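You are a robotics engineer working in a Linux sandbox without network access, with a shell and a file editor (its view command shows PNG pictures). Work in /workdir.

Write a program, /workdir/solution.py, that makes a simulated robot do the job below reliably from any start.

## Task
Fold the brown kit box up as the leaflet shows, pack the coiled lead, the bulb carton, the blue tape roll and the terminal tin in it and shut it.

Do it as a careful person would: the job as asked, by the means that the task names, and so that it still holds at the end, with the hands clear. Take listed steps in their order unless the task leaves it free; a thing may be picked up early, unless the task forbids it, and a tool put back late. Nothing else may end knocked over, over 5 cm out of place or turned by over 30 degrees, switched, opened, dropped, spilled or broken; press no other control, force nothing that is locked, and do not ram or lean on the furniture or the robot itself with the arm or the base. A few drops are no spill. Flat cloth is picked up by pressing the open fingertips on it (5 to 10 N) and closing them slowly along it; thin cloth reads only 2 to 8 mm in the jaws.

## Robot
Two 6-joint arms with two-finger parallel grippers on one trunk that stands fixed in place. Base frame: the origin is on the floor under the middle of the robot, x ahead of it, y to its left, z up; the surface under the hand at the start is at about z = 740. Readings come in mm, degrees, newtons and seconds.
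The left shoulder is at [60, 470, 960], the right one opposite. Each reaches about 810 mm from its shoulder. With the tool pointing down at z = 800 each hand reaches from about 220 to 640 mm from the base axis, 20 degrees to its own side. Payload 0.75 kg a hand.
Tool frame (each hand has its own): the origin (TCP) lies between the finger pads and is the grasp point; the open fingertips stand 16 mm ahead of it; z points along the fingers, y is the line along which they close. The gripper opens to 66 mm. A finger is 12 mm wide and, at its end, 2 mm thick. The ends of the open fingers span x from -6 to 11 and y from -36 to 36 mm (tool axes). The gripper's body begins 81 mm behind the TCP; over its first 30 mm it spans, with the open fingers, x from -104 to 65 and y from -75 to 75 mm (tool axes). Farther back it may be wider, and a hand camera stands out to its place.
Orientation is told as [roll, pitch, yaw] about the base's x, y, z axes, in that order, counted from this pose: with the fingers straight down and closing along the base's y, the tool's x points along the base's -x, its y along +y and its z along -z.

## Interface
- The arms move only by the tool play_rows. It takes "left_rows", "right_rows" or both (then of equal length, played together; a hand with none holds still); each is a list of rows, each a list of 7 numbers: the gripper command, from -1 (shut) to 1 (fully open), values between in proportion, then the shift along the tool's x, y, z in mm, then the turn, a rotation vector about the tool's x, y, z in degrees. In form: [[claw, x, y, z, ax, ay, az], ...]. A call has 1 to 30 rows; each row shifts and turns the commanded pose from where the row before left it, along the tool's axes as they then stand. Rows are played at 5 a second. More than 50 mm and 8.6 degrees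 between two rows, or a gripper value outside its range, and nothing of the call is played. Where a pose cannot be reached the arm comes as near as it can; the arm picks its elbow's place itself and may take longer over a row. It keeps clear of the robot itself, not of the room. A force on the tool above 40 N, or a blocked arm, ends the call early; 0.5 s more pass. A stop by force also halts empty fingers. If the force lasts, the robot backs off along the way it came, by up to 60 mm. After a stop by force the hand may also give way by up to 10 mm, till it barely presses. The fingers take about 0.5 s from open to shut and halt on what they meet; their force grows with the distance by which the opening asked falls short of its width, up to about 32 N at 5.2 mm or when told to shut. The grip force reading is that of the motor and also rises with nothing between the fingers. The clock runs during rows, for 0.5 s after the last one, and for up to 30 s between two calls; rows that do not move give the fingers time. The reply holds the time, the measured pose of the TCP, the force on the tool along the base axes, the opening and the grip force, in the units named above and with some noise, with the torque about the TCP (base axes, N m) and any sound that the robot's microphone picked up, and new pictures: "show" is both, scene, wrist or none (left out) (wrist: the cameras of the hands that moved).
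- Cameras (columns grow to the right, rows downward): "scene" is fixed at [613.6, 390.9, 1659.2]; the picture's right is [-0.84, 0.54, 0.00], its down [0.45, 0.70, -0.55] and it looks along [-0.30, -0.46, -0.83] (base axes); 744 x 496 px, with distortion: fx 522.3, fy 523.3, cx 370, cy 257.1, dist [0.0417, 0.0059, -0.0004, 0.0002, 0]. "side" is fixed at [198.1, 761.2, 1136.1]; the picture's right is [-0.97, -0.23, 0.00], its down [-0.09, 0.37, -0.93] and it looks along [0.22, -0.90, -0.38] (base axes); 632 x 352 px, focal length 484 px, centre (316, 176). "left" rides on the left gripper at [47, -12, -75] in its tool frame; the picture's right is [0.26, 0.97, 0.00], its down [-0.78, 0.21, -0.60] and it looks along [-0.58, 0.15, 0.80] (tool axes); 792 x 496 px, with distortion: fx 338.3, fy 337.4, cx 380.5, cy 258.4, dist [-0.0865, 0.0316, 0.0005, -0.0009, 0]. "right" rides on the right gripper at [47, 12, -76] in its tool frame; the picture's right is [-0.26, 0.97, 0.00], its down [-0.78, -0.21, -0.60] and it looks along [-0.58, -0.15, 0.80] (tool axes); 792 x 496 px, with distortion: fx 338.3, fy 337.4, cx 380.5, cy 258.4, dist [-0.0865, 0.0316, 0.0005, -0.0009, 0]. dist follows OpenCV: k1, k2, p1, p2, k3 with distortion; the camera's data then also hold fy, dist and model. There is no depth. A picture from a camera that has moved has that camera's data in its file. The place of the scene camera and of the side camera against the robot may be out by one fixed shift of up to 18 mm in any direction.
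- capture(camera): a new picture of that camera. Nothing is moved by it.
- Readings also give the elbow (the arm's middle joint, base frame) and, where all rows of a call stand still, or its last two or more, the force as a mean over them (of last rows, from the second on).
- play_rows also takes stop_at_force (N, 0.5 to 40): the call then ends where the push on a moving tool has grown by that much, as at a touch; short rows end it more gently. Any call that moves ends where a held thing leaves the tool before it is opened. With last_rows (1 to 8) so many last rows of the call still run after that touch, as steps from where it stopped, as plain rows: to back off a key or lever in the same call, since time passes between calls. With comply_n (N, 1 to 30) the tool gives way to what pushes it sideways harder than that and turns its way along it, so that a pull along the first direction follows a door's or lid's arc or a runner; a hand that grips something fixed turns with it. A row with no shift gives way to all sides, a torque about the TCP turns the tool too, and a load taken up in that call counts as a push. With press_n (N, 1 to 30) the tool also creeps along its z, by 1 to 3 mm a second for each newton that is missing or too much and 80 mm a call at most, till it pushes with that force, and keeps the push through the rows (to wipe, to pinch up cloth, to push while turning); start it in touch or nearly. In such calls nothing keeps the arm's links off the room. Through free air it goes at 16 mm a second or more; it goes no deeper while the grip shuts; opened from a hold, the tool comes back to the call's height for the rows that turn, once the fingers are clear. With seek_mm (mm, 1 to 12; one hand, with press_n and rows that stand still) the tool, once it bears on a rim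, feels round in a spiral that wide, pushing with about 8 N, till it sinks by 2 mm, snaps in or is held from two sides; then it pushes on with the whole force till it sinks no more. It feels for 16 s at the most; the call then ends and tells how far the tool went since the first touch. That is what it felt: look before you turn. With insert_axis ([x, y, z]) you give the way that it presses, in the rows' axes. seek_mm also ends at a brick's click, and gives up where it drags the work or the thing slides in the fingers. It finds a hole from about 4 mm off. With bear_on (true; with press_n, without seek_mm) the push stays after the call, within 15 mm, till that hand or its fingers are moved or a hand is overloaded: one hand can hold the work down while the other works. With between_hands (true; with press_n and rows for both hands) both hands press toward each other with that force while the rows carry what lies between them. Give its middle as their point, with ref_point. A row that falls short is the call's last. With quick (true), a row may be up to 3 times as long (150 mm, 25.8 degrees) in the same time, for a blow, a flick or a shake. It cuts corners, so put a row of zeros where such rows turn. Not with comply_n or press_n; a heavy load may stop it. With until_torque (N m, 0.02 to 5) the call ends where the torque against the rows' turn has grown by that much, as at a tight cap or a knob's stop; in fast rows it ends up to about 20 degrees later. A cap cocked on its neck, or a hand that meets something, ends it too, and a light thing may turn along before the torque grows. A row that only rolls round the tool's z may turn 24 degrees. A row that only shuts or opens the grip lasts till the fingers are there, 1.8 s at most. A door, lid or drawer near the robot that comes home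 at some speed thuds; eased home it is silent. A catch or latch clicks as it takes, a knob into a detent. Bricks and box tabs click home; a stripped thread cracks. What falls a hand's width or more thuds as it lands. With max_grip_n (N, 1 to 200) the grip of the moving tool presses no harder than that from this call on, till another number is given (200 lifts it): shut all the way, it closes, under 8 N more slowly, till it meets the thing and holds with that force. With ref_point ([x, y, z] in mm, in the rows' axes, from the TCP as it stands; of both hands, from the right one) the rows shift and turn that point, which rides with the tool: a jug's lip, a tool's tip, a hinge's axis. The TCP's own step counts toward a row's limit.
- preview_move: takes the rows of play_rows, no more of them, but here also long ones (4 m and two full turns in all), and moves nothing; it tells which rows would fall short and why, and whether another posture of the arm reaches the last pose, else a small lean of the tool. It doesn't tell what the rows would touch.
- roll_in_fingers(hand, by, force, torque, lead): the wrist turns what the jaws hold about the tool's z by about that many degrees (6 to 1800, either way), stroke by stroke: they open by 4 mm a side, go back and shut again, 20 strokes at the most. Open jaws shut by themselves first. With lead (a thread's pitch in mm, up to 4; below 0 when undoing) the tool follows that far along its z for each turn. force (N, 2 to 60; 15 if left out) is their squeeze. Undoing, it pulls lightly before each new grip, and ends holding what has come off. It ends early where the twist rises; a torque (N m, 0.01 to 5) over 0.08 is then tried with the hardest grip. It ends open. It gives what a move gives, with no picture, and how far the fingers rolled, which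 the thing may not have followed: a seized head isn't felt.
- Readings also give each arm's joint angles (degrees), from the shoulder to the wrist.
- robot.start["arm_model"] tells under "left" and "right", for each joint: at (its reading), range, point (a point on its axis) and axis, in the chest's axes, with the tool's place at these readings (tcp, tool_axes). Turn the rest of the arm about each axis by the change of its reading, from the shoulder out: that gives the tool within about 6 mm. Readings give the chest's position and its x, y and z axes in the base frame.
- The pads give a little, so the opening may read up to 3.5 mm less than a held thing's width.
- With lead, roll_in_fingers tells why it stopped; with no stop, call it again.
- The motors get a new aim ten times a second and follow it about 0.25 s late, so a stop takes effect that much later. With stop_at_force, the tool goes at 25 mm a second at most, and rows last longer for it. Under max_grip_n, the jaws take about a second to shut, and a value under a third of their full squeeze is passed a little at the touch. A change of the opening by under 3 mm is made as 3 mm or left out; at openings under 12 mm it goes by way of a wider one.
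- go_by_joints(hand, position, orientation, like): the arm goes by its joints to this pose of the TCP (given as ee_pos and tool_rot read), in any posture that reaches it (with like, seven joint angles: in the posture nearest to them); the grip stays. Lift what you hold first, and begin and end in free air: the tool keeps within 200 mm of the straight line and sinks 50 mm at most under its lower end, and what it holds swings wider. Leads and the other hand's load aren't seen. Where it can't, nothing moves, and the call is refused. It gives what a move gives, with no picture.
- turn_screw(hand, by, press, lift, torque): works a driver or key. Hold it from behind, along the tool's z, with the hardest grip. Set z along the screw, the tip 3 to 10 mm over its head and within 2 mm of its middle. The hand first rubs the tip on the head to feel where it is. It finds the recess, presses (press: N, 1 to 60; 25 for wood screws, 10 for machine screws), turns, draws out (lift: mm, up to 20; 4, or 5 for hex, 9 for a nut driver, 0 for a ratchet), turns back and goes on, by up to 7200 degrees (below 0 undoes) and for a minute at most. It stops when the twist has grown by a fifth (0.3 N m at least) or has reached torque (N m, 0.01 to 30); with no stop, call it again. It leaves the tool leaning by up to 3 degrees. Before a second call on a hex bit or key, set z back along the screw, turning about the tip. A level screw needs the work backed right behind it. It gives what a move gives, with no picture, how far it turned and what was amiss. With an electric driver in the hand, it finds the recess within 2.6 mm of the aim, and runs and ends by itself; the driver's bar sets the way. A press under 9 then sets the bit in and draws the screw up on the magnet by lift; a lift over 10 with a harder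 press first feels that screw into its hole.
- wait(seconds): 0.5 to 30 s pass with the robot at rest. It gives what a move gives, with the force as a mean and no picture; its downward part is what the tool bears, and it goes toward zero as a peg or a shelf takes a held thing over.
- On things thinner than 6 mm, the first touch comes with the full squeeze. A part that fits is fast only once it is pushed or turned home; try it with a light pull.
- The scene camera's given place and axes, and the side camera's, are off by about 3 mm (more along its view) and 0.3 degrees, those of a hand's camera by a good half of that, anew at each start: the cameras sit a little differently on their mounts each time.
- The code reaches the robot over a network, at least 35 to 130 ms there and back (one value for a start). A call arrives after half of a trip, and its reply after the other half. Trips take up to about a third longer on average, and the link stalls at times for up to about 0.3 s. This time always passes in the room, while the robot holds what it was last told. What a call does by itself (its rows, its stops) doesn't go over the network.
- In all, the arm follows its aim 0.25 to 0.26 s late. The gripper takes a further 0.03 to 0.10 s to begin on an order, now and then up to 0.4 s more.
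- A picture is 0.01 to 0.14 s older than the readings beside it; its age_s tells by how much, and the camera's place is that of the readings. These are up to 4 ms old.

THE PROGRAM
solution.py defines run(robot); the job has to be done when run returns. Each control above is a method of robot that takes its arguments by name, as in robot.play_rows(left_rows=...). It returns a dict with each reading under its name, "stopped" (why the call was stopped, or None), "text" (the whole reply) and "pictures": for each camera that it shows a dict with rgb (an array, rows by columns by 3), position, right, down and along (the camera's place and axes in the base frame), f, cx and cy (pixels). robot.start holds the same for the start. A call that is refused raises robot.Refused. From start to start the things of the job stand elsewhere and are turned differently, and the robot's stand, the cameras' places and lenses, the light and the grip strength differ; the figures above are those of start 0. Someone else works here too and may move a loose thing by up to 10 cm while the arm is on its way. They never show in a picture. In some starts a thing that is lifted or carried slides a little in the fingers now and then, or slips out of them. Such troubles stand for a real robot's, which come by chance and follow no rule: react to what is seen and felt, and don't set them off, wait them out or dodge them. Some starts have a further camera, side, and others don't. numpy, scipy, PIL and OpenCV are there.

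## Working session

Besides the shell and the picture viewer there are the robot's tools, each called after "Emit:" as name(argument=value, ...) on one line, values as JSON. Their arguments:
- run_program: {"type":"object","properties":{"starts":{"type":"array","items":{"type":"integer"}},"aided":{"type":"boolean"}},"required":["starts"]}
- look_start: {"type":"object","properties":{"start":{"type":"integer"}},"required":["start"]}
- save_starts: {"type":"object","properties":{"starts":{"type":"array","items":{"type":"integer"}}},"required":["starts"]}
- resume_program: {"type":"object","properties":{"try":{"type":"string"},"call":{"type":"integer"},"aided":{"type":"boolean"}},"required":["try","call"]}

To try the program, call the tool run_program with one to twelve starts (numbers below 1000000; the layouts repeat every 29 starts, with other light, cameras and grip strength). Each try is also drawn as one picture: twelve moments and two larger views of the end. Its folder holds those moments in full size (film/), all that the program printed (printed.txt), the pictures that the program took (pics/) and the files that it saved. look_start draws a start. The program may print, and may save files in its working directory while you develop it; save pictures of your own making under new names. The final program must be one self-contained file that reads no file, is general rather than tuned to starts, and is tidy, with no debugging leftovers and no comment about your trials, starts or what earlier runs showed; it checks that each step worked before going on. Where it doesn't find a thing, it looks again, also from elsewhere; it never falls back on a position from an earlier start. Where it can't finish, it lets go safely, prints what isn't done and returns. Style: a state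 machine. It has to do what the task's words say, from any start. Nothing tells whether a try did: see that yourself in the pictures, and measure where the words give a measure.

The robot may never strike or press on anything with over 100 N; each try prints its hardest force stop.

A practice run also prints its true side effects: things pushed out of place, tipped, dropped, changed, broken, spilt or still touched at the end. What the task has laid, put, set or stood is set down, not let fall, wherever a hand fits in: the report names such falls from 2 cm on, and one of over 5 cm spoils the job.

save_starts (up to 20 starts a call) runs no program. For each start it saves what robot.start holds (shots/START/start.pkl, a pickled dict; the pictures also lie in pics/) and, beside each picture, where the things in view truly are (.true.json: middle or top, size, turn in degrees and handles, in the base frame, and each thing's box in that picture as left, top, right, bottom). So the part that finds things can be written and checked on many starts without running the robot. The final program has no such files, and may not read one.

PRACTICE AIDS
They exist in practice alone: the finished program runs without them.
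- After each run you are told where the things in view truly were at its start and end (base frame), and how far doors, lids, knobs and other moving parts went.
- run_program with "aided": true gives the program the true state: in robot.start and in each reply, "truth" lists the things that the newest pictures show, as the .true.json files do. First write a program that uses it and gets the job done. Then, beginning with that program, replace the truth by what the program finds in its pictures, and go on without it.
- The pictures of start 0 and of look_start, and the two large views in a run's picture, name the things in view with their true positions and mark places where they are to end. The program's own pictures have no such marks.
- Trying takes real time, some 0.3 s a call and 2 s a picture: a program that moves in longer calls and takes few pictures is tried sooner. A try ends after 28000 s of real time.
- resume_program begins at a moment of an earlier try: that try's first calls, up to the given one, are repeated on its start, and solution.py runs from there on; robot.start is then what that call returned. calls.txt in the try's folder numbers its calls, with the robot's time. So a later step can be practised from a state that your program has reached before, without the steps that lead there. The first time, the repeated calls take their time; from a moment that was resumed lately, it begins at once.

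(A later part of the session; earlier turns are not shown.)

```bash
cd /workdir; ls; ls src work; wc -l src/*.py; cat src/a_core.py
```

```text
pics
runs
shots
solution.py
src
start0
work
src:
a_core.py
b_box.py
c_vision.py
d_hands.py
u_job.py

work:
a.png
build.py
cal.pkl
cal2.pkl
cal3.py
d.sh
dev.py
dry.py
e1.py
e10.py
e11.py
e12.py
e13.py
e14.py
e15.py
e16.py
e17.py
e18.py
e19.py
e2.py
e20.py
e21.py
e22.py
e3.py
e4.py
e5.py
e6.py
e7.py
e8.py
e9.py
env.py
errm.py
flat.py
fr2.py
fric.py
geo.py
geom.py
hm.py
items.py
last.sh
lay.py
lib0.py
old
old_vision.py
ortho.py
plat.py
refine.py
s.png
sheet.py
stiff.py
t.py
t0.py
t1.py
t2.py
t3.py
t4.py
t5.py
t6.py
template.png
tips.py
vs.py
  324 src/a_core.py
   44 src/b_box.py
  332 src/c_vision.py
  119 src/d_hands.py
  606 src/u_job.py
 1425 total
import math
from collections import namedtuple

import cv2
import numpy as np
from scipy.ndimage import map_coordinates
from scipy.spatial import KDTree
from scipy.spatial.transform import Rotation

# ---------------------------------------------------------------- geometry (mm, degrees)

inv = np.linalg.inv
norm = np.linalg.norm
UP = np.array([0.0, 0.0, 1.0])


def vec(*v):
    return np.array(v, float)


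def unit(v):
    return np.asarray(v, float) / norm(v)


def cosd(a):
    return math.cos(math.radians(a))


def sind(a):
    return math.sin(math.radians(a))


def atand(y, x):
    return math.degrees(math.atan2(y, x))


def wrap(a):
    return (a + 180.0) % 360.0 - 180.0


def rx(a):
    return np.array([[1, 0, 0], [0, cosd(a), -sind(a)], [0, sind(a), cosd(a)]])


def ry(a):
    return np.array([[cosd(a), 0, sind(a)], [0, 1, 0], [-sind(a), 0, cosd(a)]])


def rz(a):
    return np.array([[cosd(a), -sind(a), 0], [sind(a), cosd(a), 0], [0, 0, 1]])


def turn(v):
    return cv2.Rodrigues(np.radians(np.asarray(v, float)))[0]


def turn_of(R):
    return Rotation.from_matrix(R).as_rotvec(degrees=True)


def pose(p, R=None):
    T = np.eye(4)
    T[:3, 3] = p
    if R is not None:
        T[:3, :3] = R
    return T


def yaw_of(T):
    return atand(T[1, 0], T[0, 0])


def apply(T, points):
    return np.asarray(points, float) @ T[:3, :3].T + T[:3, 3]


def shifted(T, *v):
    return pose(vec(*v)) @ T


def blend(A, B, s):
    return pose(A[:3, 3] + s * (B[:3, 3] - A[:3, 3]), A[:3, :3] @ turn(s * turn_of(A[:3, :3].T @ B[:3, :3])))


def distance_to(points, others):
    """For each point the level distance to the nearest of the others."""
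    return KDTree(others[:, :2]).query(points[:, :2])[0]


def robust_fit(residuals, x, spread, scale, rounds=5):
    """Gauss-Newton with Cauchy weights; spread is the prior's deviation of each unknown from 0."""
    x = np.array(x, float)
    prior = 1.0 / np.asarray(spread, float) ** 2
    for k in range(rounds):
        r = residuals(x)
        J = np.stack([(residuals(x + d) - r) * 1e3 for d in np.eye(len(x)) * 1e-3], 1)
        w = 1.0 / (1.0 + (r / (scale * max(1, 3 - k))) ** 2)
        H = J.T @ (J * w[:, None]) + np.diag(prior)
        x -= np.linalg.solve(H, J.T @ (w * r) + prior * x)
    return x, residuals(x)


# ---------------------------------------------------------------- the arms

HANDS = ("left", "right")
SIGN = {"left": -1.0, "right": 1.0}
OTHER = {"left": "right", "right": "left"}
JOINT_MIN = vec(-175, -104, 2, -175, -105, -175)
JOINT_MAX = vec(175, 70, 178, 175, 126, 175)
UPPER_ARM, FOREARM, WRIST_TO_TCP = vec(60, 0, 300), 300.0, 199.7
TIP = pose([4, 0, 16])  # the middle between the finger ends; all hand poses below are of this point
OPEN = 66.0


def shoulder(hand):
    return vec(60, -470 * SIGN[hand], 960)


def forward(hand, q):
    s = SIGN[hand]
    base = rz(s * q[0])
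    fore = base @ ry(q[1] + q[2])
    R = fore @ rz(s * q[3]) @ ry(q[4]) @ rz(s * q[5])
    wrist = shoulder(hand) + base @ ry(q[1]) @ UPPER_ARM + fore[:, 2] * FOREARM
    return pose(wrist + R[:, 2] * WRIST_TO_TCP, R) @ TIP


def inverse(hand, T):
    """Joint angles for a hand pose, and their margin to the nearest limit."""
    s, upper, lean = SIGN[hand], norm(UPPER_ARM), atand(UPPER_ARM[0], UPPER_ARM[2])
    d = apply(T, -TIP[:3, 3] - UP * WRIST_TO_TCP) - shoulder(hand)
    yaw, reach = atand(d[1], d[0]), norm(d)
    bend = math.degrees(math.acos(np.clip((reach ** 2 - upper ** 2 - FOREARM ** 2) / (2 * upper * FOREARM), -1, 1)))
    lift = atand(norm(d[:2]), d[2]) - atand(FOREARM * sind(bend), upper + FOREARM * cosd(bend)) - lean
    M = (rz(yaw) @ ry(lift + bend + lean)).T @ T[:3, :3]
    q = vec(s * yaw, lift, bend + lean, s * atand(M[1, 2], M[0, 2]),
            atand(norm(M[:2, 2]), M[2, 2]), s * atand(M[2, 1], -M[2, 0]))
    return q, min((q - JOINT_MIN).min(), (JOINT_MAX - q).min(), (upper + FOREARM - reach) / 2, q[4] - 3)


def read_pose(reply, hand):
    R = Rotation.from_euler("xyz", reply[hand + "_tool_rot"], degrees=True).as_matrix() @ np.diag([-1.0, 1.0, -1.0])
    return pose(reply[hand + "_ee_pos"], R) @ TIP


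class Trouble(Exception):
    """A step didn't go as planned."""


class Arm:
    """One arm: its calibration, its aim, and the command that makes up for the joints' friction."""

    STIFFNESS = vec(1.3, 5.5, 4.0, 0.4, 0.9, 0.3)  # N m a degree

    def __init__(self, hand, reply):
        self.hand = hand
        self.base, self.offset, self.mount = np.eye(4), np.zeros(6), np.eye(4)  # errors of the stand, joints and camera
        self.white = np.zeros(3)  # the table's colour in its camera
        self.trim = np.zeros(6)  # what settling has added to the command
        self.slack = np.zeros(6)  # which way each joint last moved, from -1 to 1
        self.push = np.zeros(3)  # the force that the hand is to exert at its aim, in N
        self.gap = min(OPEN, reply[hand + "_gripper_width"])
        self.note(reply)
        self.restart()

    def note(self, reply):
        self.reading = read_pose(reply, self.hand)
        self.q = inverse(self.hand, self.reading)[0]
        self.width = reply[self.hand + "_gripper_width"]

    def restart(self):
        self.sent, self.q_aim = self.reading, self.q.copy()

    def pose_at(self, q):
        return self.base @ forward(self.hand, q + self.offset)

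    @property
    def at(self):
        return self.pose_at(self.q)

    @property
    def aim(self):
        return self.pose_at(self.q_aim)

    @property
    def miss(self):
        return self.at[:3, 3] - self.aim[:3, 3]

    def joints_for(self, aims):
        solved = [inverse(self.hand, inv(self.base) @ T) for T in aims]
        way = np.array([self.q_aim] + [q - self.offset for q, _ in solved])
        if min(margin for _, margin in solved) < 0.3 or abs(np.diff(way, axis=0)).max() > 90:
            raise Trouble(f"a hand can't get to {np.round(aims[-1][:3, 3])}")
        return way[1:]

    def friction_and_sag(self, q):
        """In degrees for each joint; at the shoulder both grow with the hand's lever."""
        lever = norm((apply(forward(self.hand, q), [0, 0, -110]) - shoulder(self.hand))[:2]) / 1000
        return vec(0.1, 1.85 * lever, 0.42, 0.2, 0.27, 0.1), vec(0, 1.9 * lever - 0.43, 0.03, 0, 0.1, 0)

    def correct(self):
        """Shifts the command by what each joint is short, taking up its play first."""
        short = np.clip(self.q_aim - self.q, -1.5, 1.5)
        short[abs(short) < vec(0.04, 0.05, 0.06, 0.12, 0.12, 0.3)] = 0
        friction = self.friction_and_sag(self.q_aim)[0]
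        step = short + np.sign(short) * friction * (short * self.slack < 0) * abs(self.slack)
        slack = np.clip(self.slack + step / friction, -1, 1)
        self.trim += step - friction * (slack - self.slack)
        self.slack = slack

    def row(self, q, gap):
        self.slack = np.clip(self.slack + (q - self.q_aim) / 0.15, -1, 1)
        self.trim *= math.exp(-abs(q - self.q_aim).max() / 60)
        friction, sag = self.friction_and_sag(q)
        lead = friction * self.slack - sag + self.trim
        if self.push.any():
            levers = np.array([forward(self.hand, q + d)[:3, 3] for d in np.eye(6) * 0.01]) - forward(self.hand, q)[:3, 3]
            lead += levers @ self.push * 5.73 / self.STIFFNESS
        goal = forward(self.hand, np.clip(q + lead, JOINT_MIN + 0.2, JOINT_MAX - 0.2))
        step = TIP @ inv(self.sent) @ goal @ inv(TIP)
        step = blend(np.eye(4), step, 1 / max(1, norm(step[:3, 3]) / 49, norm(turn_of(step[:3, :3])) / 8.4))
        self.sent, self.q_aim, self.gap = self.sent @ inv(TIP) @ step @ TIP, q, gap
        return [2 * gap / OPEN - 1, *step[:3, 3].tolist(), *turn_of(step[:3, :3]).tolist()]


class Mirror:
    """The robot as seen in a mirror, left and right exchanged."""

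    def __init__(self, robot):
        self.robot = robot

    @staticmethod
    def reflect(reply):
        signs = {"_ee_pos": vec(1, -1, 1), "_tool_rot": vec(-1, 1, -1), "_gripper_width": 1.0}
        return {**reply, **{h + key: reply[OTHER[h] + key] * sign for h in HANDS for key, sign in signs.items()}}

    def play_rows(self, **arguments):
        rows = {OTHER[h] + "_rows": (arguments.pop(h + "_rows") * vec(1, 1, -1, 1, -1, 1, -1)).tolist()
                for h in HANDS if h + "_rows" in arguments}
        return self.reflect(self.robot.play_rows(**rows, **arguments))

    def wait(self, seconds):
        return self.reflect(self.robot.wait(seconds=seconds))

    def capture(self, camera):
        shot = dict(self.robot.capture(camera=OTHER[camera])["pictures"][OTHER[camera]])
        shot.update({key: shot[key] * vec(1, -1, 1) for key in ("position", "down", "along")},
                    right=shot["right"] * vec(-1, 1, -1), rgb=shot["rgb"][:, ::-1], cx=shot["rgb"].shape[1] - 1 - shot["cx"],
                    dist=shot.get("dist", np.zeros(5)) * vec(1, 1, 1, -1, 1))
        return {"pictures": {camera: shot}}


class Rig:
    """Both arms, moved by true hand poses."""

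    def __init__(self, robot):
        self.robot, self.clicks = robot, 0
        self.arm = {h: Arm(h, robot.start) for h in HANDS}

    def mirror(self):
        """From here on each arm plays the other one's part."""
        self.robot, flip = Mirror(self.robot), np.diag([1.0, -1.0, 1.0, 1.0])
        for arm in list(self.arm.values()):
            arm.hand, arm.sent, arm.reading = OTHER[arm.hand], flip @ arm.sent @ flip, flip @ arm.reading @ flip
            self.arm[arm.hand] = arm

    def note(self, reply):
        self.clicks += sum(line.count("click") for line in reply["text"].splitlines() if line.startswith("heard"))
        for arm in self.arm.values():
            arm.note(reply)

    def wait(self, seconds):
        self.note(self.robot.wait(seconds=seconds))

    def send(self, rows, **options):
        reply = self.robot.play_rows(**{h + "_rows": r for h, r in rows.items()}, **options)
        self.note(reply)
        if reply["stopped"]:
            for h in rows:
                self.arm[h].restart()
            raise Trouble(reply["stopped"])

    def move(self, ways, speed=25.0, spin=6.0, gaps=None):
        """Moves each hand through its poses, in step if they are equally many; speed and spin are per row.
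        gaps gives a hand its opening at once or, as a list, at each pose."""
        ways = {h: [self.arm[h].aim] + (w if isinstance(w, list) else [w]) for h, w in ways.items()}
        legs = max(len(w) for w in ways.values()) - 1
        ways = {h: w + w[-1:] * (legs + 1 - len(w)) for h, w in ways.items()}
        counts = [max(1, math.ceil(max(max(norm(w[k + 1][:3, 3] - w[k][:3, 3]) / speed,
                                           norm(turn_of(w[k][:3, :3].T @ w[k + 1][:3, :3])) / spin)
                                       for w in ways.values()) - 1e-6)) for k in range(legs)]
        steps, plans = [(k, (i + 1) / n) for k, n in enumerate(counts) for i in range(n)], {}
        for h, w in ways.items():
            gap = (gaps or {}).get(h, self.arm[h].gap)
            keys = [self.arm[h].gap] + gap if isinstance(gap, list) else [gap] * (legs + 1)
            plans[h] = list(zip(self.arm[h].joints_for([blend(w[k], w[k + 1], s) for k, s in steps]),
                                [float(keys[k] + s * (keys[k + 1] - keys[k])) for k, s in steps]))
        for i in range(0, len(steps), 30):
            self.send({h: [self.arm[h].row(*step) for step in plan[i:i + 30]] for h, plan in plans.items()})

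    def bear(self, hand, force):
        """Has the hand press down with this force where it stands, building it up or easing it gently."""
        arm, rows = self.arm[hand], []
        for arm.push in np.linspace(arm.push, -UP * force, 2 + int(abs(force + arm.push[2]) / 3))[1:]:
            rows.append(arm.row(arm.q_aim, arm.gap))
        self.send({hand: rows})

    def grip(self, hand, gap, rows=3, **options):
        self.arm[hand].gap = gap
        self.send({hand: [[2 * gap / OPEN - 1] + [0.0] * 6] * rows}, **options)
        return self.arm[hand].width

    def settle(self, *hands, within=1.2, tries=6):
        """Corrects the command till the hands stand at their aims."""
        for _ in range(tries):
            off = [self.arm[h] for h in hands if norm(self.arm[h].miss) > within]
            if not off:
                break
            for arm in off:
                arm.correct()
            self.send({arm.hand: [arm.row(arm.q_aim, arm.gap)] for arm in off})

    def picture(self, hand):
        return View(self.robot.capture(camera=hand)["pictures"][hand], self.arm[hand])
```

```bash
cd /workdir; cat src/b_box.py src/d_hands.py
```

```text
# ---------------------------------------------------------------- the box
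# Its frame lies under the middle of the base, y toward the lid. Every panel is described as it lies in the flat blank.

TABLE_Z, CARD = 740.0, 1.5


def mirrored(half):
    return half + [(-x, y) for x, y in half[::-1]]


def box_panels():
    """For each panel its parent, a point on its crease, its outward direction and its outline."""
    panels = {
        "base": (None, None, None, mirrored([(86.25, -85.7), (86.25, 85.5)])),
        "front": ("base", (0, -85.7), (0, -1), mirrored([(87, -85.7), (87, -138.3)])),
        "top": ("front", (0, -138.3), (0, -1), mirrored([(84, -138.3), (83.3, -144)])),
        "inner": ("top", (0, -144), (0, -1), mirrored([(83.3, -144), (80.5, -193.3), (64, -193.3), (62, -195.8),
                                                      (32, -195.8), (30, -193.3)])),
        "back": ("base", (0, 85.5), (0, 1), mirrored([(86, 85.5), (86, 138.1)])),
        "lid": ("back", (0, 138.1), (0, 1), mirrored([(82.3, 138.1), (82.3, 300.8)])),
        "flap": ("lid", (0, 300.8), (0, 1), mirrored([(77.2, 300.8), (65.5, 344.5)]))}
    wing = [(82.3, 144), (92, 146.5), (101, 153), (114.9, 171), (126.4, 193.3), (126.4, 277.3), (82.3, 294.6)]
    ear = [(88.5, 82.6), (136.3, 82.6), (136.3, 122), (126.5, 141.6), (88.5, 141.6)]
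    for s in (1, -1):
        panels["side", s] = ("base", (s * 86.25, 0), (s, 0),
                             [(s * 86.25, -82.6), (s * 137.8, -82.6), (s * 137.8, 82.6), (s * 86.25, 82.6)])
        panels["wing", s] = ("lid", (s * 82.3, 0), (s, 0), [(s * x, y) for x, y in wing])
        for t in (1, -1):
            panels["ear", s, t] = (("side", s), (0, t * 82.6), (0, t), [(s * x, t * y) for x, y in ear])
    return panels


PANELS = box_panels()


def folded(name, angles):
    """The motion that takes a panel from the flat blank to its place at these crease angles."""
    parent, point, outward, _ = PANELS[name]
    if parent is None:
        return np.eye(4)
    point = vec(*point, CARD / 2)
    return folded(parent, angles) @ pose(point, turn(np.cross([*outward, 0], UP) * angles.get(name, 0))) @ pose(-point)


# ---------------------------------------------------------------- hand poses

def hand_pose(point, along, closing=None, camera=None):
    """A hand pose from the fingers' direction and either their closing line or the camera's side."""
    z = unit(along)
    y = np.cross(z, camera) if closing is None else np.asarray(closing, float)
    y = unit(y - z * (y @ z))
    return pose(point, np.column_stack([np.cross(y, z), y, z]))


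def toward(heading, dip):
    return vec(cosd(heading) * cosd(dip), sind(heading) * cosd(dip), -sind(dip))


def aimed(point, heading, dip, roll=0.0):
    """A hand pose; with no roll the fingers close level and the camera is underneath."""
    return hand_pose(point, toward(heading, dip), camera=toward(heading, dip + 90)) @ pose([0, 0, 0], rz(roll))


def outer_finger(name, T):
    """Which finger (its sign along the hand's y) is outside or under a panel; T is in the box's frame."""
    return math.copysign(1, T[:3, 1] @ vec(*PANELS[name][2], -1))


def by_outer_finger(name, point, R):
    """The pose of the open hand whose outer finger ends at this point."""
    return pose(point, R) @ pose([0, -outer_finger(name, R) * OPEN / 2, 0])


def panel_point(name, along, out, up):
    """A point given from a panel's crease: along it, outward and upward."""
    _, crease, outward, _ = PANELS[name]
    return vec(*crease, 0) + along * np.abs([outward[1], outward[0], 0]) + out * vec(*outward, 0) + up * UP


def depth_of(name):
    _, crease, outward, outline = PANELS[name]
    return ((np.array(outline) - crease) @ outward).max()


def finger_face(side):
    """Points along the edges of a finger, from its end."""
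    return np.array([(x + dx * s, side * (y + dy * s), -s) for s in range(80)
                     for x, dx in ((-6, -0.37), (4, 0.26)) for y, dy in ((0, 0), (1.5, 0.43))])


def behind(name, angle, radius, along, R):
    """The hand pose at which the outer finger bears on a panel's outer face or on its edge."""
    outward = vec(*PANELS[name][2], 0)
    u, n = outward * cosd(angle) + UP * sind(angle), UP * cosd(angle) - outward * sind(angle)
    finger = finger_face(outer_finger(name, R)) @ R.T
    clear = (finger @ n)[radius + finger @ u <= depth_of(name)].max() + CARD / 2
    return by_outer_finger(name, panel_point(name, along, 0, CARD / 2) + radius * u - clear * n, R)


def swing(hand, A, B):
    """A straight way from A to B on which the hand turns as its joints would take it."""
    a, b = inverse(hand, A)[0], inverse(hand, B)[0]
    steps = np.linspace(0, 1, 2 + int(abs(b - a).max() / 12))[1:]
    return [pose(blend(A, B, s)[:3, 3], forward(hand, a + s * (b - a))[:3, :3]) for s in steps]


def raised(T, height):
    """T, but at least this high above the table."""
    return shifted(T, 0, 0, max(0.0, TABLE_Z + height - T[2, 3]))


def pressed_angle(name, T):
    """The angle to which the open hand at T (in the box's frame) has pressed a panel with its outer finger."""
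    points = apply(T, finger_face(outer_finger(name, T)) + [0, outer_finger(name, T) * OPEN / 2, 0]) - panel_point(name, 0, 0, CARD / 2)
    out, up = points @ vec(*PANELS[name][2], 0), points[:, 2]
    radius = np.hypot(out, up)
    angles = np.degrees(np.arctan2(up, out) + CARD / 2 / radius)
    return angles[radius <= max(depth_of(name), radius.min())].max()


def reachable(hand, *poses):
    return all(margin > 4 and q[4] > 14 for q, margin in (inverse(hand, T) for T in poses))


def within_reach(hand, T):
    """T, drawn toward the shoulder till the arm gets there and the hand stays clear of the table's far end."""
    back = unit((shoulder(hand) - T[:3, 3]) * [1, 1, 0])
    while (inverse(hand, T)[1] < 5 or apply(T, [-125, 0, -130])[0] > 650) and norm((T[:3, 3] - shoulder(hand))[:2]) > 250:
        T = shifted(T, *(5 * back))
    return T


def heading_from(hand, point):
    return atand(*(point - shoulder(hand))[1::-1])


def survey_poses(hand, target):
    """Five quite different hand poses from which the camera sees a point."""
    s = SIGN[hand]
    for out, side, roll, distance in ((10, 25, 70, 270), (35, 15, -20, 230), (5, 0, -50, 300), (-5, -25, -110, 250),
                                      (25, -25, 20, 240)):
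        R = rz(heading_from(hand, target)) @ ry(-out) @ rx(s * side) @ rz(s * roll) @ np.diag([-1.0, 1.0, -1.0])
        yield within_reach(hand, pose(target - R @ (unit([-0.35, 0, 0.93]) * distance + CAMERA_PLACE[hand]), R))


HAND_CORNERS = np.array([(-108, 0, -108), (61, 0, -87), (0, 75, -88), (0, -75, -88)])


def item_grasps(hand, item, kind):
    """Poses at which the hand can take a thing, the most upright first, each with its width and how far it leans."""
    if kind.length == kind.width:
        sides = [(heading_from(hand, item[:3, 3]) + a, kind.width, abs(wrap(a)) / 60) for a in range(0, 360, 15)]
    else:
        sides = [(yaw_of(item) + a, kind.length if a % 180 else kind.width, a % 180 / 3) for a in range(0, 360, 90)]
    options = sorted((extra + abs(tilt) + 2 * abs(lean), heading, width, tilt, lean) for heading, width, extra in sides
                     for tilt in range(-50, 51, 5) for lean in (0, 8, -8, 16, -16) if width < 50 or not lean)
    for cost, heading, width, tilt, lean in options:
        R = aimed([0, 0, 0], heading, 90 - tilt)[:3, :3] @ rx(lean)
        T = pose(item[:3, 3] + UP * (7 + 28 * abs(sind(lean))) + R[:, 2] * [4, 4, 0], R)
        if reachable(hand, T, shifted(T, 0, 0, 70)) and apply(T, HAND_CORNERS)[:, 2].min() > TABLE_Z + 33:
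            yield T, width, cost
```

```bash
cd /workdir; cat src/c_vision.py
```

```text
# ---------------------------------------------------------------- pictures

CAMERA_PLACE = {"left": vec(43.2, -12.3, -90.8), "right": vec(43.2, 12.3, -90.8)}


def grid(xs, ys, z):
    x, y = np.meshgrid(xs, ys, indexing="ij")
    return np.stack([x, y, np.full(x.shape, float(z))], -1)


def contrast(colour, a, b):
    return (colour[..., a] - colour[..., b]) / (colour[..., a] + colour[..., b] + 0.02)


def hue(c):
    """0 for yellow, 1 for red; highlights and shadows leave it as it is."""
    return (c[..., 0] - c[..., 1]) / np.maximum(c[..., 0] - c[..., 2], 0.01)


def is_card(c):
    return (contrast(c, 0, 2) > 0.17) & (abs(hue(c) - 0.5) < 0.15) & (c[..., 0] > 0.15)


def is_table(c):
    return (c.min(-1) > 0.55) & (np.ptp(c, axis=-1) < 0.13 * c.max(-1))


class View:
    """One picture of a hand's camera. Its colours are scaled so that the table top is (1, 1, 1)."""

    def __init__(self, shot, arm):
        self.hand = arm.hand
        self.focal, self.centre = vec(shot["f"], shot.get("fy", shot["f"])), vec(shot["cx"], shot["cy"])
        self.dist = np.array(shot.get("dist", [0.0] * 5), float)
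        u, _, v = np.linalg.svd(np.column_stack([shot["right"], shot["down"], shot["along"]]))
        self.on_hand = pose(CAMERA_PLACE[arm.hand], arm.reading[:3, :3].T @ u @ v)
        self.q = inverse(arm.hand, pose(shot["position"], u @ v) @ inv(self.on_hand))[0]
        self.pose = self.camera(arm.base, arm.offset, arm.mount)
        self.image = cv2.GaussianBlur(np.asarray(shot["rgb"], np.float32), (0, 0), 0.8)
        seen = self.colours(self.project(grid(range(260, 640, 10), range(-600, 600, 10), TABLE_Z))).reshape(-1, 3)
        grey = seen[(np.ptp(seen, axis=1) < 0.2 * seen.max(1)) & (seen[:, 1] > 0.6 * arm.white[1])]
        white = np.median(grey[grey[:, 1] >= 0.65 * np.percentile(grey[:, 1], 95)], 0) if len(grey) > 100 else arm.white
        arm.white = arm.white if arm.white.any() else white
        self.image /= np.maximum(white, 1)

    def camera(self, base, offset, mount):
        return base @ forward(self.hand, self.q + offset) @ self.on_hand @ mount

    def project(self, points, camera=None):
        camera = self.pose if camera is None else camera
        X = (np.asarray(points, float) - camera[:3, 3]) @ camera[:3, :3]
        depth = np.maximum(X[..., 2], 1e-3)
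        x, y = np.clip(X[..., 0] / depth, -3, 3), np.clip(X[..., 1] / depth, -3, 3)
        k1, k2, p1, p2 = self.dist[:4]
        r = np.minimum(x * x + y * y, 2.5)
        k = 1 + k1 * r + k2 * r * r
        return np.stack([x * k + 2 * p1 * x * y + p2 * (r + 2 * x * x),
                         y * k + p1 * (r + 2 * y * y) + 2 * p2 * x * y], -1) * self.focal + self.centre

    def on_plane(self, uv, z):
        K = np.array([[self.focal[0], 0, self.centre[0]], [0, self.focal[1], self.centre[1]], [0, 0, 1]])
        ray = self.pose[:3, :3] @ [*cv2.undistortPoints(np.array([[uv]], float), K, self.dist)[0, 0], 1]
        return self.pose[:3, 3] + ray * (z - self.pose[2, 3]) / min(ray[2], -1e-3)

    def colours(self, uv):
        return np.stack([sample(self.image[..., k], uv) for k in range(3)], -1)

    def card_map(self):
        """1 on card, -1 beside it, 0 where a hand or a thing may hide it."""
        bare = (self.image.max(-1) > 0.55) & (abs(contrast(self.image, 0, 2)) < 0.14)
        return is_card(self.image).astype(np.float32) - bare


def sample(image, uv):
    return map_coordinates(image, [uv[..., 1], uv[..., 0]], order=1)


def normals(along):
    return along[:, ::-1] * [1, -1] / (norm(along, axis=1)[:, None] + 1e-9)


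def nudge(x):
    return pose(x[:3], turn(x[3:6]))


# ---------------------------------------------------------------- seeing the box

def panel_samples():
    """Points round and on the panels, as (panel's number, x, y, z); those round them also with their direction."""
    rim, along, faces = [], [], []
    for k, (_, _, _, outline) in enumerate(PANELS.values()):
        corners = np.array(outline, float)
        for a, b in zip(corners, np.roll(corners, -1, 0)):
            for p in np.linspace(a, b, 2 + int(norm(b - a) / 6))[:-1]:
                rim.append([k, *p, 0])
                along.append([0, *unit(b - a), 0] if min(norm(p - a), norm(p - b)) > 2 else [0] * 4)
        faces += [[k, *p] for p in grid(np.arange(-133, 140, 19), np.arange(-188, 345, 19), 0).reshape(-1, 3)
                  if cv2.pointPolygonTest(corners.astype(np.float32), tuple(p[:2]), False) > 0]
    return np.array(rim), np.array(along), np.array(faces)


RIM, RIM_ALONG, FACES = panel_samples()


def placed(samples, angles):
    """Where such points are in the box's frame at these crease angles."""
    T = np.array([folded(name, angles) for name in PANELS])[samples[:, 0].astype(int)]
    return np.einsum("nij,nj->ni", T[:, :3, :3], samples[:, 1:]) + T[:, :3, 3]


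def silhouette(view, camera, angles):
    """The picture that the box covers, for a camera pose in the box's frame."""
    mask = np.zeros(view.image.shape[:2], np.uint8)
    for z in (0, CARD):
        uv = np.round(view.project(placed(RIM + [0, 0, 0, z], angles), camera) * 8).astype(np.int32)
        for k in range(len(PANELS)):
            cv2.fillPoly(mask, [uv[RIM[:, 0] == k]], 1, shift=3)
    return mask.astype(np.float32)


def find_rim(view, camera, angles, reach):
    """Points of the box's expected outline, where each is really seen, and the outward direction there."""
    mask, rim, along = silhouette(view, camera, angles), RIM[RIM_ALONG.any(1)], RIM_ALONG[RIM_ALONG.any(1)]
    uv, top, ahead = (view.project(placed(rim + d, angles), camera) for d in (0, [0, 0, 0, CARD], along))
    across = normals(ahead - uv)
    across *= np.where(sample(mask, uv + 4 * across) > sample(mask, uv - 4 * across), -1, 1)[:, None]
    outer = ((top - uv) * across).sum(1) > 0
    rim[outer, 3], uv[outer] = CARD, top[outer]
    keep = (sample(mask, uv + 2 * across) + sample(mask, uv + 6 * across) < 0.3) & (sample(mask, uv - 4 * across) > 0.9)
    rim, uv, across = rim[keep], uv[keep], across[keep]
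    steps = np.arange(-reach - 3, reach + 3.01, 0.5)
    colour = view.colours(uv[:, None] + across[:, None] * steps[:, None])
    brown, tint = colour[..., 0] - colour[..., 2], contrast(colour, 0, 2)
    fall = (brown[:, :-4] - brown[:, 4:])[:, 4:-4]
    fall[~is_card(colour[:, :-12]) | (colour[:, 12:].max(-1) < 0.4) | (tint[:, :-12] - tint[:, 12:] < 0.1)] = 0
    k, i = np.clip(fall.argmax(1), 1, fall.shape[1] - 2), np.arange(len(uv))
    a, b, c = fall[i, k - 1], fall[i, k], fall[i, k + 1]
    found = (b > 0.04) & (b >= a) & (b >= c) & (a > 0) & (c > 0)
    offset = steps[k + 6] + 0.25 * (a - c) / (a - 2 * b + c - 1e-9)
    return rim[found], (uv + across * offset[:, None])[found], across[found]


def rim_misses(view, camera, angles, rim, uv, across):
    return ((view.project(placed(rim, angles), camera) - uv) * across).sum(1)


def search_box(views, box, angles, shift, twist):
    """The pose within this shift and twist at which the most of the box falls on card."""
    points, best = placed(FACES, angles), (-np.inf, box)
    shifts = grid(*[np.arange(-shift, shift + 1, 13)] * 2, 0).reshape(-1, 1, 3)
    maps = [cv2.blur(v.card_map(), (9, 9)) for v in views]
    for yaw in np.arange(-twist, twist + 1, 6):
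        turned = box @ pose([0, 0, 0], rz(yaw))
        score = sum(sample(m, v.project(apply(turned, points) + shifts)).sum(1) for v, m in zip(views, maps))
        if score.max() > best[0]:
            best = score.max(), shifted(turned, *shifts[score.argmax(), 0])
    return best[1]


def search_angle(views, box, angles, name):
    """The angle of a crease at which the box's silhouette covers the card best."""
    maps, tried = [v.card_map() for v in views], range(0, 116, 5)
    scores = [sum((silhouette(v, inv(box) @ v.pose, {**angles, name: a}) * m).sum() for v, m in zip(views, maps))
              - abs(a - angles.get(name, 0)) for a in tried]
    return tried[int(np.argmax(scores))]


def track_box(views, box, angles, reaches=(24, 12, 6, 4)):
    """Fits the box's pose and its bent creases to its outline; also tells how many points of that agree."""
    bent = [name for name in angles if angles[name]]

    def unpack(x):
        return box @ pose([x[0], x[1], 0], rz(x[2])), {name: angles[name] + d for name, d in zip(bent, x[3:])}

    def misses(x):
        T, A = unpack(x)
        return np.concatenate([rim_misses(v, inv(T) @ v.pose, A, *rim) for v, rim in zip(views, rims)]) / 3

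    x = np.zeros(3 + len(bent))
    for reach in reaches:
        T, A = unpack(x)
        rims = [find_rim(v, inv(T) @ v.pose, A, reach) for v in views]
        x, r = robust_fit(misses, x, [20, 20, 5] + [4] * len(bent), max(0.4, reach / 15), 4)
    return *unpack(x), int((abs(r) < 0.7).sum())


def disagreement(views, box, angles):
    """The share of the box's silhouette on which the pictures show something else."""
    covered = np.concatenate([v.card_map()[silhouette(v, inv(box) @ v.pose, angles) > 0] for v in views])
    return ((covered < 0).sum() + 1) / ((covered != 0).sum() + 1)


# ---------------------------------------------------------------- calibrating the arms on the flat blank

# The silhouette of an open finger: for each edge its ends and its outward direction.
FINGER_EDGES = np.array([((-4.6, 32.5, -2), (-18.3, 36.2, -40), (-1, 0, 0)),
                         ((-3.7, 32.5, -0.8), (3.7, 32.5, -0.8), (0, -1, 1)),
                         ((5.7, 35.4, -3), (12.6, 47.7, -35), (1, 0, 0))])


def mount_from_fingers(view):
    """The shift of a hand's camera on its mount, from where it sees its open fingers."""
    edges = np.concatenate([FINGER_EDGES, FINGER_EDGES * [1, -1, 1]])
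    points, along, outward = np.array([(a + s * (b - a), unit(b - a), out)
                                       for a, b, out in edges for s in np.linspace(0, 1, 8)]).transpose(1, 0, 2)
    x = np.zeros(3)
    for reach in (25, 12, 5):
        uv, ahead, beside = (view.project(points + d, view.on_hand @ pose(x)) for d in (0, along, outward))
        across = normals(ahead - uv)
        across *= np.sign((across * (beside - uv)).sum(1))[:, None]
        steps = np.arange(-reach, reach + 0.01, 0.5)
        light = view.colours(uv[:, None] + across[:, None] * steps[:, None]).max(-1)
        rise = (light[:, 4:] - light[:, :-4]) * (light[:, :-4] < 0.45)
        seen, found = uv + across * steps[rise.argmax(1) + 2][:, None], rise.max(1) > 0.1
        x, _ = robust_fit(lambda x: ((view.project(points, view.on_hand @ pose(x)) - seen) * across).sum(1)[found],
                             x, [3] * 3, reach / 5)
    return x


def lock_on(view, box):
    """The points of the flat blank's outline that a picture shows, wherever its camera really is."""
    camera, x = inv(box) @ view.pose, np.zeros(6)
    for reach in (40, 24, 14, 8, 4):
        rim = find_rim(view, camera @ nudge(x), {}, reach)
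        x, r = robust_fit(lambda x: rim_misses(view, camera @ nudge(x), {}, *rim), x, [20] * 3 + [4] * 3, max(0.6, reach / 6))
    return [part[abs(r) < 1.5] for part in rim]


def calibrate(views, box):
    """Fits the errors of each arm's stand, joints and camera, and the blank's pose; also counts the pictures that agree."""
    rims = [lock_on(v, search_box([v], box, {}, 78, 6)) for v in views]
    shifts = {h: np.median([mount_from_fingers(v) for v in views if v.hand == h], 0) for h in HANDS}

    def unpack(x):
        errors = {h: (pose(shoulder(h)) @ nudge(part) @ pose(-shoulder(h)), part[6:12], pose(shifts[h]) @ nudge(part[12:]))
                  for h, part in zip(HANDS, x[3:].reshape(2, 18))}
        return errors, box @ pose([x[0], x[1], 0], rz(x[2]))

    def cameras(x):
        errors, blank = unpack(x)
        return [inv(blank) @ v.camera(*errors[v.hand]) for v in views]

    def misses(x):
        return [rim_misses(v, camera, {}, *rim) / 3 for v, camera, rim in zip(views, cameras(x), rims)]

    x, spread = np.zeros(39), [40, 40, 5] + ([3, 3, 3, 0.3, 0.3, 0.01] + [1.5] * 6 + [0.4] * 3 + [0.2] * 3) * 2
    for reach in (12, 5, 4):
        x, _ = robust_fit(lambda x: np.concatenate(misses(x)), x, spread, 0.5)
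        rims = [find_rim(v, camera, {}, reach) for v, camera in zip(views, cameras(x))]
    agree = [v.hand for v, r in zip(views, misses(x)) if (abs(r) < 0.4).sum() > max(30, 0.7 * len(r))]
    return *unpack(x), min(agree.count(h) for h in HANDS)


# ---------------------------------------------------------------- seeing the table and the things on it

def find_table_edge(views):
    """A frame on the table's near edge, its y along that edge, or None."""
    xs, ys, seen = np.arange(190, 320, 0.5), np.arange(-450, 451, 10), []
    for view in views:
        colour = view.colours(view.project(grid(xs, ys, TABLE_Z)))
        beyond = np.lib.stride_tricks.sliding_window_view(is_table(colour), 40, 0).all(-1)[6:]
        rise = (colour[4:, :, 2] - colour[:-4, :, 2])[:len(beyond)] * beyond
        seen += [(xs[k + 2], y) for k, y, step in zip(rise.argmax(0), ys, rise.max(0)) if step > 0.1]
    if len(seen) < 30:
        return None
    x, y = np.array(seen).T
    lines = grid(xs, np.arange(-0.1, 0.1, 0.002), 0).reshape(-1, 3)
    at, slope, _ = lines[(abs(lines[:, :1] + lines[:, 1:2] * y - x) < 1.5).sum(1).argmax()]
    near = abs(at + slope * y - x) < 2.5
    if near.sum() < 30 or np.ptp(y[near]) < 250:
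        return None
    slope, at = np.polyfit(y[near], x[near], 1)
    return pose([at, 0, TABLE_Z], rz(-atand(slope, 1)))


Kind = namedtuple("Kind", "length width band slot shows")  # band: the heights between which it shows its colour
ITEMS = {
    "coiled lead": Kind(54, 54, (5, 17), (-31, -29), lambda c: (c.max(-1) < 0.42) & (contrast(c, 0, 2) < 0.15)),
    "bulb carton": Kind(60, 30, (0, 28), (38, -29), lambda c: (hue(c) < 0.33) & (c[..., 0] - c[..., 2] > 0.33)),
    "blue tape roll": Kind(54, 54, (0, 19), (-31, 36), lambda c: contrast(c, 2, 0) > 0.2),
    "terminal tin": Kind(48, 48, (15, 21), (33, 36), lambda c: (hue(c) > 0.75) & (c[..., 0] - c[..., 1] > 0.25))}
COMPASS = np.array([(cosd(a), sind(a)) for a in range(0, 360, 10)])


def item_corners(kind):
    ring = COMPASS if kind.length == kind.width else np.array([(1, 1), (1, -1), (-1, 1), (-1, -1)])
    return np.array([(x * kind.length / 2, y * kind.width / 2, z) for x, y in ring for z in kind.band])


def find_item(view, kind):
    """The poses at which this picture shows such a thing, each with how badly its outline fits, in mm."""
    mask = cv2.morphologyEx(kind.shows(view.image).astype(np.uint8), cv2.MORPH_CLOSE, np.ones((7, 7)))
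    mask = cv2.morphologyEx(mask, cv2.MORPH_OPEN, np.ones((3, 3)))
    corners, found = item_corners(kind), []
    for contour in cv2.findContours(mask, cv2.RETR_EXTERNAL, cv2.CHAIN_APPROX_NONE)[0]:
        hull = cv2.convexHull(contour)[:, 0]
        if len(contour) < 40 or hull.min() < 2 or (hull.max(0) > np.array(mask.shape[::-1]) - 3).any():
            continue
        extent = (hull @ COMPASS.T).max(0) + 0.5
        middle = view.on_plane((hull.min(0) + hull.max(0)) / 2, TABLE_Z + np.mean(kind.band))
        scale = norm(middle - view.pose[:3, 3]) / view.focal[0]
        if not 0.6 < (extent[:18] + extent[18:]).max() * scale / kind.length < 2.2 or middle[0] > 780:
            continue

        def at(x):
            return pose([middle[0] + x[0], middle[1] + x[1], TABLE_Z], rz(x[2]))

        def misses(x):
            return ((view.project(apply(at(x), corners)) @ COMPASS.T).max(0) - extent) * scale

        yaw = min(range(-90, 90, 15), key=lambda a: norm(misses([0, 0, a])))
        x, r = robust_fit(misses, [0, 0, yaw], [30, 30, 300], 2.0)
        found.append((float(np.sqrt(np.mean(r ** 2))), at(x)))
    return found


def best_sighting(views, kind, near=None):
    """The pose of a thing from the picture in which it fits best, or None."""
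    seen = [(misfit + norm(T[:3, 3] - v.pose[:3, 3]) / 200, T) for v in views for misfit, T in find_item(v, kind)
            if misfit < 3.5 and (near is None or norm((T - near)[:2, 3]) < 140)]
    return min(seen, key=lambda s: s[0])[1] if seen else None


def bare_spots(views):
    """Places on the table with nothing on it for a hand's width round them."""
    points = grid(np.arange(200, 700, 5), np.arange(-640, 641, 5), TABLE_Z)
    bare = np.any([is_table(v.colours(v.project(points))) for v in views], 0).astype(np.uint8)
    bare = np.pad(cv2.morphologyEx(bare, cv2.MORPH_CLOSE, np.ones((2, 2))), 1)
    room = 5 * cv2.distanceTransform(bare, cv2.DIST_L2, 5)[1:-1, 1:-1]
    return points[::2, ::2][room[::2, ::2] > 55]
```

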